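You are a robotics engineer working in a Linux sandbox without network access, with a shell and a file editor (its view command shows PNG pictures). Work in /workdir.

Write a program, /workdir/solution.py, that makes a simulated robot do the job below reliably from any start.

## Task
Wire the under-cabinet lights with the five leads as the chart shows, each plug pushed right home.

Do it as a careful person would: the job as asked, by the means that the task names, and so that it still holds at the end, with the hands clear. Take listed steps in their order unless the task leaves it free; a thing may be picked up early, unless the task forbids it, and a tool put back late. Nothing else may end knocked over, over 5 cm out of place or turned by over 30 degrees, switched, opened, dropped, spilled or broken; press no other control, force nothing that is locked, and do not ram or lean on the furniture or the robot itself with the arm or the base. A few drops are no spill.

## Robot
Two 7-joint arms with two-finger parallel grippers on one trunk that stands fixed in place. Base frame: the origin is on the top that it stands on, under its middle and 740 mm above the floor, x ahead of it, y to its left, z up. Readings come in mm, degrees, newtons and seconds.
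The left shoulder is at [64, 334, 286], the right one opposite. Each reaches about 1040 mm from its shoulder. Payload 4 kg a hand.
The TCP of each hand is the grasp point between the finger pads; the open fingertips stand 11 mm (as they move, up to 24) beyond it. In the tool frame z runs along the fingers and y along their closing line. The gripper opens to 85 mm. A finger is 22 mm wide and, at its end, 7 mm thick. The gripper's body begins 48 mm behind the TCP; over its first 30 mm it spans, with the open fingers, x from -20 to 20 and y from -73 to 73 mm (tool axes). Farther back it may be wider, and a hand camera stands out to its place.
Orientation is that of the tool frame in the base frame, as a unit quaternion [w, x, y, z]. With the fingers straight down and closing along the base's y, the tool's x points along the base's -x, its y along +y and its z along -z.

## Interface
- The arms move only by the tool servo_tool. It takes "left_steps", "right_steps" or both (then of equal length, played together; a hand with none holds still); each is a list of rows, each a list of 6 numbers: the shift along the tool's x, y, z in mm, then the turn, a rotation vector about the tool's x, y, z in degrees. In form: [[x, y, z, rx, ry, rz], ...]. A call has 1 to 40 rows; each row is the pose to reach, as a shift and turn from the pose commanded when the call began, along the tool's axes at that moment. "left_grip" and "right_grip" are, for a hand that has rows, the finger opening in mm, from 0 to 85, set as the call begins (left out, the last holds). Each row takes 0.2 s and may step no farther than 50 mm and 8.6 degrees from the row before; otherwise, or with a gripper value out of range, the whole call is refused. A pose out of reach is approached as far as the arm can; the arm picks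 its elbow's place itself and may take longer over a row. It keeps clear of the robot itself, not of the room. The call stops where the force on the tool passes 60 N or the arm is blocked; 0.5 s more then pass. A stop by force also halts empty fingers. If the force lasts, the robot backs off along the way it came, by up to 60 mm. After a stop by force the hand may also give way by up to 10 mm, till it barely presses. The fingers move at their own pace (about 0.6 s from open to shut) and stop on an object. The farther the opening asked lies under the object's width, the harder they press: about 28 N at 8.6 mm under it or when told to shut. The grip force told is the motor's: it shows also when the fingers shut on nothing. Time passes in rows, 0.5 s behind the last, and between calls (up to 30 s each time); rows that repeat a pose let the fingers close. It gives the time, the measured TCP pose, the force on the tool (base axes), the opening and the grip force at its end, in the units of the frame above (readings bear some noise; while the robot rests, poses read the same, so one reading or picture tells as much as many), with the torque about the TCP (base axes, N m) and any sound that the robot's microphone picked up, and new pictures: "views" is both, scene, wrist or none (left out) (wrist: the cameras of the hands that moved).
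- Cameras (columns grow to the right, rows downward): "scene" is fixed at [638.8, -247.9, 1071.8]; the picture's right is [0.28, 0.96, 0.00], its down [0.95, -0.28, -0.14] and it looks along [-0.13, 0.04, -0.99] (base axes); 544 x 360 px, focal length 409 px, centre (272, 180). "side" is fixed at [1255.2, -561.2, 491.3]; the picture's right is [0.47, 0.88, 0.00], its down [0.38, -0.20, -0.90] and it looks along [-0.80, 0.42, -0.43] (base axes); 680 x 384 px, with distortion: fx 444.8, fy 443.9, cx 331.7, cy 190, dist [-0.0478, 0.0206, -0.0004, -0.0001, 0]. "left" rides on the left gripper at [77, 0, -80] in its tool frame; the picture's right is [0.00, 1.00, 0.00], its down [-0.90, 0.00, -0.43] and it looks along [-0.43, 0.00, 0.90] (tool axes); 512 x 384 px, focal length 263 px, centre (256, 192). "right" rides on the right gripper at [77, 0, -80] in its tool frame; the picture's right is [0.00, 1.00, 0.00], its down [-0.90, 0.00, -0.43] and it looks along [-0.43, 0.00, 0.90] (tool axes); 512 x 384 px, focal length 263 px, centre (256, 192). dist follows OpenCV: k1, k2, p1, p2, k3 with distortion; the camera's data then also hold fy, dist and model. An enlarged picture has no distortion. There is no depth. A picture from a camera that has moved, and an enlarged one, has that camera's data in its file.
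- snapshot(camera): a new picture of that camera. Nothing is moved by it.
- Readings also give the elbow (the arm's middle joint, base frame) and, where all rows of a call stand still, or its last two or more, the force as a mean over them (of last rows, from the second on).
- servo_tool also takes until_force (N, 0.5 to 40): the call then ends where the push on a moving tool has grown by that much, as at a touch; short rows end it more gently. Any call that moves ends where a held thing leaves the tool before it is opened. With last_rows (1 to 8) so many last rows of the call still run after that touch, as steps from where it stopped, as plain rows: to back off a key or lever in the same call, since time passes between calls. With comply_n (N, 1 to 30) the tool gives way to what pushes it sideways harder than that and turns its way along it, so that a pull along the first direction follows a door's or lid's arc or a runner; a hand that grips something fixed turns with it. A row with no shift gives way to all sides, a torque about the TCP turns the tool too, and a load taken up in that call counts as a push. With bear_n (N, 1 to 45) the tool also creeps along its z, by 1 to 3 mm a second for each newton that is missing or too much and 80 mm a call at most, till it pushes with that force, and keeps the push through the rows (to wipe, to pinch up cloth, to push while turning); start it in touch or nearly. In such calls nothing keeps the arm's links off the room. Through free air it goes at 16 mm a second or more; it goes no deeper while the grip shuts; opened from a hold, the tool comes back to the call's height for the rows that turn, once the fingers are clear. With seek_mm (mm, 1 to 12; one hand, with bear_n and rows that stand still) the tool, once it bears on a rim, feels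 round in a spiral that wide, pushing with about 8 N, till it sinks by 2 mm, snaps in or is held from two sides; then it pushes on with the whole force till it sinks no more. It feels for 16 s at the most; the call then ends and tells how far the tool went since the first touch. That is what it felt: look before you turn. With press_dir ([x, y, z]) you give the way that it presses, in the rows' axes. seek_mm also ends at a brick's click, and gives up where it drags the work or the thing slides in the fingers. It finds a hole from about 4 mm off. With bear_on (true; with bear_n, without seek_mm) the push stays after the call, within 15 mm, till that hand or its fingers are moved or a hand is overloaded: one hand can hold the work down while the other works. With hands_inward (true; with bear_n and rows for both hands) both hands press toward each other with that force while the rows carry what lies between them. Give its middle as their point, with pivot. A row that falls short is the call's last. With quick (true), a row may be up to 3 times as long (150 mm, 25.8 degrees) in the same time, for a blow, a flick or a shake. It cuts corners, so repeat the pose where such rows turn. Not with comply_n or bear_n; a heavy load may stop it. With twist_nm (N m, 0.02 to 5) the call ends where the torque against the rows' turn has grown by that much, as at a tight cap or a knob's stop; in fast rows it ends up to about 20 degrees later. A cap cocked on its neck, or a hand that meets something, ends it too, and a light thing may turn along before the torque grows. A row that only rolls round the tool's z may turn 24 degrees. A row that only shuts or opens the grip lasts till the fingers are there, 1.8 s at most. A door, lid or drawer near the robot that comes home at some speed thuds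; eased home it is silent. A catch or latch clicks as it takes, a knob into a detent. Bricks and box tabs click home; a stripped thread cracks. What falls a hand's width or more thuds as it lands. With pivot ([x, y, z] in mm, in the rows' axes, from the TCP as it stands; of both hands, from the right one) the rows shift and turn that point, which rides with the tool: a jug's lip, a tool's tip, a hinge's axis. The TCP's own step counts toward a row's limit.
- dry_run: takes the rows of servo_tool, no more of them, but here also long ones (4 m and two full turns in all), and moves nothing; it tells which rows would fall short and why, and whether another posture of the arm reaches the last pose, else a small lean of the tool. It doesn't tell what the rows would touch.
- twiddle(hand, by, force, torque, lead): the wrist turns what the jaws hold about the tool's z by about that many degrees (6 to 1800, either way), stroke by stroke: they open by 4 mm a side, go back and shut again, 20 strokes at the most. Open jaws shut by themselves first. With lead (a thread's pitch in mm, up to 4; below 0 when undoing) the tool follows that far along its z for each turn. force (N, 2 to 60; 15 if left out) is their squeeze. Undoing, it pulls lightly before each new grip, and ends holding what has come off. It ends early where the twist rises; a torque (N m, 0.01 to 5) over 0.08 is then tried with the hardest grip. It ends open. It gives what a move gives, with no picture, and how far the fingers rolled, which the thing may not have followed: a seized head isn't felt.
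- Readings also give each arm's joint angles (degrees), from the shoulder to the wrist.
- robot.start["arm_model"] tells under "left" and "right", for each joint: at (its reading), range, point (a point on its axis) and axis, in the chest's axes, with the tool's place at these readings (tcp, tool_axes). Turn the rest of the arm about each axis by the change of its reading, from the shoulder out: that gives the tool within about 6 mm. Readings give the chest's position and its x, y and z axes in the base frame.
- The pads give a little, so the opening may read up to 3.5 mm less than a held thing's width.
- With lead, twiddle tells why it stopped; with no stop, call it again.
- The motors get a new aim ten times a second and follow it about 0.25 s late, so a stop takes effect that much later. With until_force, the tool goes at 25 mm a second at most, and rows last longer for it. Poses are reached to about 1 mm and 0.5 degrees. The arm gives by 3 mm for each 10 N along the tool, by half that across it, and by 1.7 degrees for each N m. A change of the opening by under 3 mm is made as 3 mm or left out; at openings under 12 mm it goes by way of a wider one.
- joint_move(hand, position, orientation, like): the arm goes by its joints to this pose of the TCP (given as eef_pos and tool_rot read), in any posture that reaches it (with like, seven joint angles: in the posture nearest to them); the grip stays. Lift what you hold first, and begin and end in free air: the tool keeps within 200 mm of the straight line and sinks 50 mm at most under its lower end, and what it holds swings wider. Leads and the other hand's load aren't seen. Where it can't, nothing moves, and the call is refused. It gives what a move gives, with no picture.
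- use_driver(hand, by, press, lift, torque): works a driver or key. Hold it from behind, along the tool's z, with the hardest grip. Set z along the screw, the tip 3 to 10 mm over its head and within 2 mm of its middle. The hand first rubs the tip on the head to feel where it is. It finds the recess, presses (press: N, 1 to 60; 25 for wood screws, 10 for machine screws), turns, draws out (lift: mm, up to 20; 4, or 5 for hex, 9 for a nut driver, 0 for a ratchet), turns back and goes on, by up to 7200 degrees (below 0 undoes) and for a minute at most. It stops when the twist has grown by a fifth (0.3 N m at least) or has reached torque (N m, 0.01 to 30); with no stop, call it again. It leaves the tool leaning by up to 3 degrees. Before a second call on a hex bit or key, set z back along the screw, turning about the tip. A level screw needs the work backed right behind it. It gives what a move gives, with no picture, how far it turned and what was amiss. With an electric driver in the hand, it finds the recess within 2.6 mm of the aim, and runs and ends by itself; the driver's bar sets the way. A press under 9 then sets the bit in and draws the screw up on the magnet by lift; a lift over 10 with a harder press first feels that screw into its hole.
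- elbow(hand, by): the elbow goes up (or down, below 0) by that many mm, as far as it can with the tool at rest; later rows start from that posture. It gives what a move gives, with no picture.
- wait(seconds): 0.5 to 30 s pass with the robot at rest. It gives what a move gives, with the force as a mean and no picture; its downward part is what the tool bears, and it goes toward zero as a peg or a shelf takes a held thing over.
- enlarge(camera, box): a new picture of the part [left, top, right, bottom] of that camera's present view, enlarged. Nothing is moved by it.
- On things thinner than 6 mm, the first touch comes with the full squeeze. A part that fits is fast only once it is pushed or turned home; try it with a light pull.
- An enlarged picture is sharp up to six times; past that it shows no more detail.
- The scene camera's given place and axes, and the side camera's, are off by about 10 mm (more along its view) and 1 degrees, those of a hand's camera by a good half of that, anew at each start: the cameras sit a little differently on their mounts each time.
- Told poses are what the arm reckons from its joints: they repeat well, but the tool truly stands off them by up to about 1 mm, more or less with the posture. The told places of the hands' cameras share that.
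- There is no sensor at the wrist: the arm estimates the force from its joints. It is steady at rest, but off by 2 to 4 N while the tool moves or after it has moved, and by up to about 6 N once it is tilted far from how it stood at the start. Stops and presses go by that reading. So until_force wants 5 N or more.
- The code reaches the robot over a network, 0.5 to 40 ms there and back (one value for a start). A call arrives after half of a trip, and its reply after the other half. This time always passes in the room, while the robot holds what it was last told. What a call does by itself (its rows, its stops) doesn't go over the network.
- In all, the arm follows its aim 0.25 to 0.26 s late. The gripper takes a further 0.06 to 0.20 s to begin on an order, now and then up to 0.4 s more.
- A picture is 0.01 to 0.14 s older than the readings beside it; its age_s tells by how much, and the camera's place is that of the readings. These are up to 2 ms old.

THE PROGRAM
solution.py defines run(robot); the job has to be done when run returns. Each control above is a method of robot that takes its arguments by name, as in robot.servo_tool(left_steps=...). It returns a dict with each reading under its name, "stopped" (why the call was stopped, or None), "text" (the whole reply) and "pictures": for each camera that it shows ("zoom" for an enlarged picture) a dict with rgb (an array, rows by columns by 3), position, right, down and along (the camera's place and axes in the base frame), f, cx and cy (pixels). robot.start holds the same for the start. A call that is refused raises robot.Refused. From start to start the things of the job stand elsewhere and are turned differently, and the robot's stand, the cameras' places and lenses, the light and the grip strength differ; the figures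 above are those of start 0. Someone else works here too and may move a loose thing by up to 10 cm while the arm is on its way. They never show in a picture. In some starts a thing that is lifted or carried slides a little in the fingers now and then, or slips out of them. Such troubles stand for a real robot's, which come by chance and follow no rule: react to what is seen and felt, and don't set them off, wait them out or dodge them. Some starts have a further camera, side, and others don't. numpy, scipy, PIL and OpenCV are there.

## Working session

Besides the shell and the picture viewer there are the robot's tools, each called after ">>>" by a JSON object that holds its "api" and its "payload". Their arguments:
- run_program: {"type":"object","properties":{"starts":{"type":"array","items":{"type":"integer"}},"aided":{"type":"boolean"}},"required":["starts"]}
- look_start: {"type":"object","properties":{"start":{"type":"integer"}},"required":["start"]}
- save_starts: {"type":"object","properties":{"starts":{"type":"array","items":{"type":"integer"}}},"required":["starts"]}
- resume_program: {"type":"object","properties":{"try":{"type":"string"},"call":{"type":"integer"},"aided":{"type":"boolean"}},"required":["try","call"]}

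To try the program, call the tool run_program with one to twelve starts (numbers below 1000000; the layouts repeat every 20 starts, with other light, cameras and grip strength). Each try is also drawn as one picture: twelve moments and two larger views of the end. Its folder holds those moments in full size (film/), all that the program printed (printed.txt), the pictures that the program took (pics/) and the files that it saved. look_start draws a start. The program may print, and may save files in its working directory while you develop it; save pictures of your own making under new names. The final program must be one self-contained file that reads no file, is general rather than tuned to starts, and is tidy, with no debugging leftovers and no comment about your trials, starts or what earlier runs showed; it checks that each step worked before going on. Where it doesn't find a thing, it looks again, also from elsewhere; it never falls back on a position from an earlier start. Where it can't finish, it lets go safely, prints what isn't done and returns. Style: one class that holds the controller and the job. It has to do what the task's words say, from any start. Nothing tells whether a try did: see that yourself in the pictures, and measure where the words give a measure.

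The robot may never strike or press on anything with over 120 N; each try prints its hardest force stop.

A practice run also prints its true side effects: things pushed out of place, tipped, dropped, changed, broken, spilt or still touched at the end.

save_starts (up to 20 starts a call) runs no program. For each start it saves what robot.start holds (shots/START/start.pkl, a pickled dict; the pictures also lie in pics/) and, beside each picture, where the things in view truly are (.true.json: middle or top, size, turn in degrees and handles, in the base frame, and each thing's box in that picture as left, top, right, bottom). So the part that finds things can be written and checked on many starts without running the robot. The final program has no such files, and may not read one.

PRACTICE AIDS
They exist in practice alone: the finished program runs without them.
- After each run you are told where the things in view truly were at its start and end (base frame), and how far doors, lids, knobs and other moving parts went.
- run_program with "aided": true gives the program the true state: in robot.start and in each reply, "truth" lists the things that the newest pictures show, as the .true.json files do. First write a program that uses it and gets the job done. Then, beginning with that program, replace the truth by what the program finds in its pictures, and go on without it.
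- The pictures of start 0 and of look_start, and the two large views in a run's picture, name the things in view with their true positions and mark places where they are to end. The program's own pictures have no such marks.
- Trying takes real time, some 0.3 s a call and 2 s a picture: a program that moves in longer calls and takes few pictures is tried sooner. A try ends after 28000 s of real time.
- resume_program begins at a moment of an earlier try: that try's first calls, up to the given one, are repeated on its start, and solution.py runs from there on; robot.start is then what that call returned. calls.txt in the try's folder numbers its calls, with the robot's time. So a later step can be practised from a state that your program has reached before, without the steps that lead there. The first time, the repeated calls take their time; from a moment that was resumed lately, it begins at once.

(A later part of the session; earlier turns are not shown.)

```bash
cd /workdir && sed -n 1218,1424p solution.py; sed -n 1678,1791p solution.py
```

```text
    # ------------------------------------------------------------------ taking and carrying

    def holds_plug(self, hand):
        return abs(self.opening(hand) - 2 * HALF_WIDTH) < 2.0

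    def reach_down(self, hand, pose):
        """Bring the open fingers down to a pose, minding what they meet, and shut them."""
        self.travel(hand, self.backed(pose, HOVER_Z - GRIP_Z), grip=OPEN, within=1.6)
        for _ in range(2):
            if not self.feel(hand, pose, 8):
                break
        if self.miss(hand, pose)[0] > 3:
            raise Setback("the fingers don't get down")
        self.grip(hand, 0)

    def pick(self, hand, known, flip):
        """Grip a lying plug, press it on the bench and lift it; after a jam, mind how it is pitched."""
        insist = self.attempts_at(known.position) > 3
        self.attempts.append(known.position)
        plug, plan = self.look_closely(hand, known, flip)
        if not self.fingers_fit(plug, known) or (self.clutter(plan, plug, 14) > 20 and not insist):
            self.attempts.append(known.position)
            raise Setback(f"something lies too close to the {plug.colour} plug")
        pose = self.grasp_pose(hand, plug.position, plug.yaw, flip, MOST_LEAN + 6)
        if pose is None:
            raise Setback(f"the {plug.colour} plug is out of reach")
        pitch = self.pitch_of(hand, plug, plan) if self.tries["jammed", plug.colour] else 0.0
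        self.reach_down(hand, pose)
        gripped = self.measured(hand)
        if self.holds_plug(hand) and not pitch:
            self.feel(hand, self.shifted(pose, -14 * UP), 25, 2.0)
        if not self.holds_plug(hand):
            raise Setback(f"the fingers shut on {self.opening(hand):.0f} mm, not on a plug")
        pressed = self.shifted(gripped, (self.measured(hand)[0] - gripped[0]) * UP)
        self.held = SimpleNamespace(hand=hand, flip=flip, plug=known,
                                    hold=self.hold_of(pressed, plug.position, plug.yaw, pitch),
                                    force=6.0 + 3.0 * min(self.attempts_at(known.position) - 1, 3))
        lifted = self.shifted(pose, UP * (CARRY_Z - HALF_WIDTH))
        too_near = self.to_board(plug.position)[1] + 45
        self.carry(lifted)
        if too_near > 0:
            self.carry(self.shifted(lifted, -too_near * self.level(self.inward)))

    def carry(self, goal):
        """Take the held plug straight to a pose, unless something holds it back."""
        arrived = self.ease(self.held.hand, goal, self.held.force)
        if not self.holds_plug(self.held.hand):
            raise Setback("the plug has slipped out of the fingers")
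        if not arrived:
            raise Setback("something holds the plug back")

    def let_go(self, hand):
        """Open the fingers where they are and draw them out upward, round any cord that catches."""
        self.held = None
        self.grip(hand, OPEN)
        start = self.command[hand]
        low, out = (self.backed(start, (start[0][2] - height) / start[1][2, 2])
                    for height in (52, max(HOVER_Z, start[0][2])))
        high = self.shifted(out, UP * max(0, CLEAR_Z - out[0][2]))
        if self.ease(hand, out, 7) and self.ease(hand, high, 7):
            return
        for bearing in self.inward + np.array([180, 90, 270, 0]):
            aside = 22 * self.level(bearing)
            self.ease(hand, low, 7)
            self.ease(hand, self.shifted(low, aside), 7)
            if all(self.ease(hand, self.shifted(pose, aside), 10) for pose in (out, high)):
                return
        raise Setback(f"a cord has caught on the {hand} hand")

    def put_down(self, position, yaw):
        """Lay the held plug on the bench."""
        hand = self.held.hand
        level = self.holding(self.held.hold, position + UP * 0.5, yaw)
        pose = self.within_reach(hand, level, position, 24, self.level(yaw)) or level
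        self.carry(self.shifted(pose, UP * (CARRY_Z - HALF_WIDTH)))
        self.feel(hand, pose, 8)
        self.let_go(hand)

    # ------------------------------------------------------------------ into the socket

    def seek(self, hand, hold, axes):
        """Feel round for the hole with the pin, then set the plug straight in it."""
        pin = hold[0] + hold[1] @ (PIN_TIP - 2, 0, 0)
        self.servo(hand, [self.command[hand]] * 2, bear_n=10, seek_mm=7,
                   press_dir=(self.command[hand][1].T @ self.level(self.inward)).tolist())
        position, turned = self.measured(hand)
        self.servo(hand, self.route(hand, [(position + turned @ pin - axes @ pin, axes)], 3.0, True))

    def push_home(self, hand, hold, home):
        """Push a gripped plug in, a little harder each time, and on past the snap; tell if it did snap.

        The hand gives way to the side and makes up for the tilt that the load gives the arm.
        """
        inward = self.level(self.inward)
        at_rest, sought, past_snap, self.sounds = self.force(hand), False, 0, []
        for _ in range(32):
            position, axes = self.measured(hand)
            load = self.force(hand) - at_rest
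            push, depth = -load @ inward, PIN + (position - home[0]) @ inward
            past_snap += self.snapped()
            on_rim = push > 12 and depth < 3 and not past_snap
            done = (past_snap > 2 or (on_rim and sought)) and push > FIRM_PUSH
            if done or push > PUSH_LIMIT or depth > PIN + 8 or not self.holds_plug(hand):
                break
            if on_rim and not sought:
                self.seek(hand, hold, home[1])
                sought = True
                continue
            aim, aimed = self.command[hand]
            aside = (load + push * inward) * (push > 5)
            bend = Rotation.from_matrix(aimed @ axes.T).as_rotvec()
            goal = (aim + 3 * inward + 0.08 * aside, Rotation.from_rotvec(0.7 * bend).as_matrix() @ home[1])
            if self.servo(hand, [goal] * 2):
                break
        self.servo(hand, self.route(hand, [(self.measured(hand)[0], home[1])], 6.0, True))
        return self.snapped()

    def snapped(self):
        return any("snap" in sound or "click" in sound for sound in self.sounds)

    def crosses_a_lead(self, hand, socket):
        """Whether the hand's way to a socket passes before a lead that is in at both ends."""
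        way = self.to_board(self.measured(hand)[0])[0], SOCKET_U[socket]
        return any(SOCKET_U[first] < max(way) and min(way) < SOCKET_U[second]
                   for _, first, second in self.pairs if {first, second} <= set(self.seated))

    def insert(self, socket):
        """Bring the held plug before a socket, push it home and let go."""
        hand, hold, inward = self.held.hand, self.held.hold, self.level(self.inward)
        home = self.home_pose(hand, hold, socket)
        if home is None:
            raise Setback("the socket is out of reach")
        outside, before = (self.shifted(home, -(PIN + gap) * inward) for gap in (14, 4))
        height = CARRY_Z
        if self.crosses_a_lead(hand, socket):
            height = CROSSING_Z
            self.carry(self.shifted(self.command[hand], UP * (CROSSING_Z - CARRY_Z)))
        self.carry(self.shifted(outside, UP * (height - SOCKET_Z)))
        self.carry(outside)
        self.move(hand, outside, straight=True, within=1.6)
        if self.feel(hand, self.shifted(before, 0.8 * (outside[0] - self.measured(hand)[0])), 7):
            self.move(hand, self.shifted(self.command[hand], -4 * inward), step=5, straight=True)
        self.seated[socket] = self.held.plug.colour
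        self.unchecked |= set(self.seated) if len(self.seated) == len(SOCKET_U) else {socket}
        if self.push_home(hand, hold, home):
            self.let_go(hand)
            return
        self.tries["jammed", self.held.plug.colour] += 1
        self.servo(hand, self.route(hand, [outside], 3.0, True))
        if self.holds_plug(hand):
            self.carry(self.shifted(outside, UP * (CARRY_Z - SOCKET_Z)))
        raise Setback("the plug does not go home")

    def face_of(self, view, socket):
        """The v at which a close view shows the front of a socket's box, by the box's lower edge."""
        us, vs = SOCKET_U[socket] + np.r_[-22:-10, 11:23], np.arange(-3.0, 4.0, 0.1)
        rgb, _ = self.rectify(view, self.from_board(self.grid(us, vs, BOARD_TOP)))
        blue = np.median(np.log(rgb[..., 2] + 8), axis=1)
        return vs[np.argmax(gaussian_filter1d(blue, 4, order=1))]

    def seat_gap(self, socket):
        """How far the plug stands out of a socket, by a close look; None where there is none."""
        hand = self.ready_hands()[0]
        self.take_turn(hand)
        plug = self.seated_plug(socket)
        plug.position = self.seat(socket, hand) - 3 * self.level(self.inward)
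        plan = self.look_down(hand, plug.position, self.inward)
        seen = self.find_again(plan, plug)
        u, v, _ = self.to_board(seen.position)
        if seen.score < PLUG_SCORE or abs(u - self.to_board(plug.position)[0]) > 4:
            return None
        return self.face_of(plan.views[0], socket) - v - BODY_END - FLUSH_GAP[plug.colour]

    def push_again(self, socket, gap):
        """Grip a plug that stands out of its socket, and push it home."""
        for hand, flip in itertools.product(self.ready_hands(), (False, True)):
            pose = (-GRIP_BEHIND * self.level(0) + GRIP_Z * UP, self.tool_axes(180 * flip))
            hold = self.hold_of(pose, HALF_WIDTH * UP, 0)
            home = self.home_pose(hand, hold, socket)
            if home:
                self.take_turn(hand)
                self.reach_down(hand, self.shifted(home, -(gap + 1) * self.level(self.inward)))
                self.push_home(hand, hold, home)
                self.let_go(hand)
                return

    def check_seat(self, socket):
        """Look at a plug that should be in; push again if it stands out, or has crept out."""
        gap = self.seat_gap(socket)
        limit = max(HOME_GAP, self.home_gaps.pop(socket, 0.0) + CREEP)
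        if gap is not None and gap > limit:
            limit = PUSHED_GAP
            if self.tries["pushing", socket] < 3:
                self.tries["pushing", socket] += 1
                self.push_again(socket, gap)
                gap = self.seat_gap(socket)
        if gap is None:
            del self.seated[socket]
            self.unchecked.discard(socket)
        elif gap <= limit:
            self.home_gaps[socket] = gap
            self.unchecked.discard(socket)

    # ------------------------------------------------------------------ making room

    def attempts_at(self, position):
                yield cost, hand, flip, [self.backed(grasp, HOVER_Z), grasp, home]

    # ------------------------------------------------------------------ the job

    def plug_in(self, plug, socket, dearest):
        """Put a plug into a socket; tell whether there is a way that costs no more than dearest."""
        for cost, hand, flip, poses in sorted(self.ways(plug, socket), key=lambda way: way[0]):
            if cost > dearest:
                break
            self.take_turn(hand)
            if self.feasible(hand, poses):
                self.pick(hand, plug, flip)
                self.tries[hand, socket] += 1
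                self.insert(socket)
                self.remember(plug, self.seat(socket))
                return True
        return False

    def clear_for(self, plug, socket, moves):
        """Lay aside a plug that this one's finished loop would cover; tell whether one was."""
        if plug.partner.socket is None or self.tries["clearing", socket] >= 2:
            return False
        loop = self.loop_of(plug.colour, self.seat(socket), plug.partner.position)
        for other, its_socket in moves:
            covered = other is not plug and self.covering(loop, other) > 0.5
            if covered and not self.attempts_at(other.position):
                self.tries["clearing", socket] += 1
                if self.lay_aside(other, its_socket, loop):
                    return True
        return False

    def step(self):
        """Look at the bench, then put one plug in, or lay one where it is easier to take."""
        self.survey()
        for plug, socket, moves in self.choices():
            attempts = self.attempts_at(plug.position)
            hemmed_in = not self.fingers_fit(plug, plug) or (attempts > 1 and attempts % 3 != 1)
            if ((hemmed_in and (self.tug(plug) or self.sweep(plug))) or self.clear_for(plug, socket, moves)
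                    or self.plug_in(plug, socket, 250) or self.lay_aside(plug, socket)
                    or self.plug_in(plug, socket, np.inf) or self.tug(plug)):
                return
        loose = [plug for plug in self.plugs if plug.socket is None]
        loose.sort(key=lambda plug: self.distance(self.nearest_hand(plug), plug))
        if not any(self.sweep(plug) for plug in loose):
            raise Setback("no plug is in reach")

    def recover(self):
        """Lay down a plug that is still held, and get the fingers clear."""
        held = self.held
        if held and self.holds_plug(held.hand):
            spot = self.free_spot(held.hand, held.flip, held.plug, self.measured(held.hand)[0])
            place = ((held.plug.position, held.plug.yaw) if spot is None
                     else (spot, self.resting_yaw(held.plug)))
            try:
                self.put_down(*place)
                self.remember(held.plug, place[0])
            except Setback:
                self.feel(held.hand, self.shifted(self.command[held.hand], -CARRY_Z * UP), 8)
        for hand in HANDS:
            if self.measured(hand)[0][2] < CLEAR_Z - 30 or (self.held and self.held.hand == hand):
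                self.let_go(hand)

    def prepare(self):
        """Find the board, calibrate the hand cameras and read which socket goes with which."""
        self.find_board()
        near, far = self.bench_hands()
        views = self.calibrate(near)
        if not views:
            raise Setback("the sockets can't be made out")
        views += self.calibrate(far) or self.calibrate(far)
        self.pairs = [("red", DRIVER_OUT, SENSOR_IN), ("black", SENSOR_OUT, CONTROLLER_IN)]
        self.pairs += [("white", *pair) for pair in self.read_names(views)]

    def advance(self):
        """Do the next thing that is needed."""
        self.recover()
        if not self.pairs:
            self.prepare()
        for socket in sorted(self.unchecked):
            self.check_seat(socket)
        if len(self.seated) < len(SOCKET_U):
            self.step()
        elif self.unchecked:
            raise Setback("a plug stands out of its socket")

    def undone(self):
        """The sockets that have no plug that was seen to be home."""
        return [name for socket, name in enumerate(SOCKET_NAMES)
                if socket not in self.seated or socket in self.unchecked]

    def work(self):
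        """Do the job, take the hands clear and say how it stands."""
        setbacks = []
        for _ in range(ROUNDS):
            try:
                self.advance()
                setbacks = []
            except (Setback, self.robot.Refused) as setback:
                print(f"Setback: {setback}.")
                setbacks.append(str(setback))
            if not self.undone() or (setbacks and setbacks.count(setbacks[-1]) > 6):
                break
        for hand in HANDS:
            with contextlib.suppress(Setback):
                self.recover()
                self.park(hand)
        if self.undone():
            print(f"Not done: no plug is known to be home in {', '.join(self.undone())}.")
        else:
            print("All five leads are in, and each plug is home.")


def run(robot):
    Electrician(robot).work()
```

```bash
cd /workdir && python3 dev/mosaic.py 039_start832010 5 0.5 475 477 479 481 483 485 487 489 491 493; ls -la v/b.png; ls runs/039_start832010/pics | grep png | tail -12; cat dev/mosaic.py
```

```text
-rw-r--r-- 1 agent agent 747662 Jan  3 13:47 v/b.png
443_zoom.png
446_zoom.png
475_zoom.png
477_zoom.png
479_zoom.png
481_zoom.png
483_zoom.png
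485_zoom.png
487_zoom.png
489_zoom.png
491_zoom.png
493_zoom.png
import sys,cv2,numpy as np
# usage: mosaic.py run cols scale n1 n2 ...
run=sys.argv[1]; cols=int(sys.argv[2]); sc=float(sys.argv[3]); out=[]
for n in sys.argv[4:]:
    I=cv2.imread(f'runs/{run}/pics/{int(n):03d}_zoom.png'); I=cv2.resize(I,(int(512*sc),int(384*sc)),interpolation=cv2.INTER_AREA)
    cv2.putText(I,n,(3,15),0,0.5,(0,255,255),1); out.append(I)
while len(out)%cols: out.append(out[0]*0)
cv2.imwrite('v/b.png',np.vstack([np.hstack(out[i:i+cols]) for i in range(0,len(out),cols)]))
```

View /workdir/v/b.png

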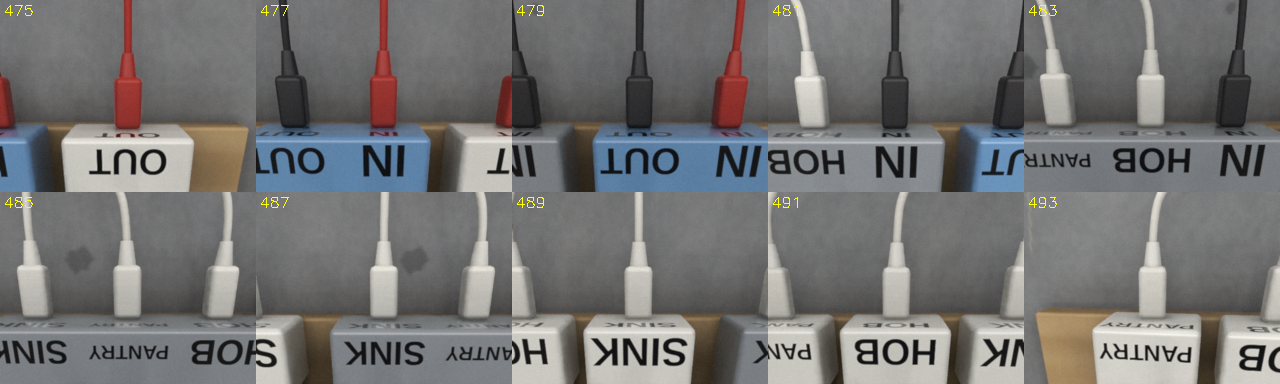

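```bash
cd /workdir && grep -n -i -E "open\(|truth|pickle|imwrite|imread|np\.load|debug|TODO|start [0-9]|trial|earlier run" solution.py; grep -n "print(" solution.py; awk 'length>110' solution.py | wc -l; cmp solution.py runs/039_start931051/solution.py && cmp solution.py runs/038_start700011/solution.py && echo "tested file == final file"; python3 -m pyflakes solution.py 2>&1 | head; grep -h -i "force" runs/03[89]_*/printed.txt | head; python3 - <<'E'
import glob,collections
c=collections.Counter(); n=0
for f in sorted(glob.glob('runs/03[89]_*/printed.txt')):
    L=[l.strip() for l in open(f) if l.startswith('Setback')]
    n+=bool(L)
    for l in set(L): c[l]+=1
print(n,c)
E
```

```text
1776:                print(f"Setback: {setback}.")
1785:            print(f"Not done: no plug is known to be home in {', '.join(self.undone())}.")
1787:            print("All five leads are in, and each plug is home.")
0
tested file == final file
python3.13: No module named pyflakes
6 Counter({'Setback: something lies too close to the black plug.': 3, 'Setback: something lies too close to the white plug.': 2, "Setback: the fingers don't get down.": 1, 'Setback: the plug does not go home.': 1})
```

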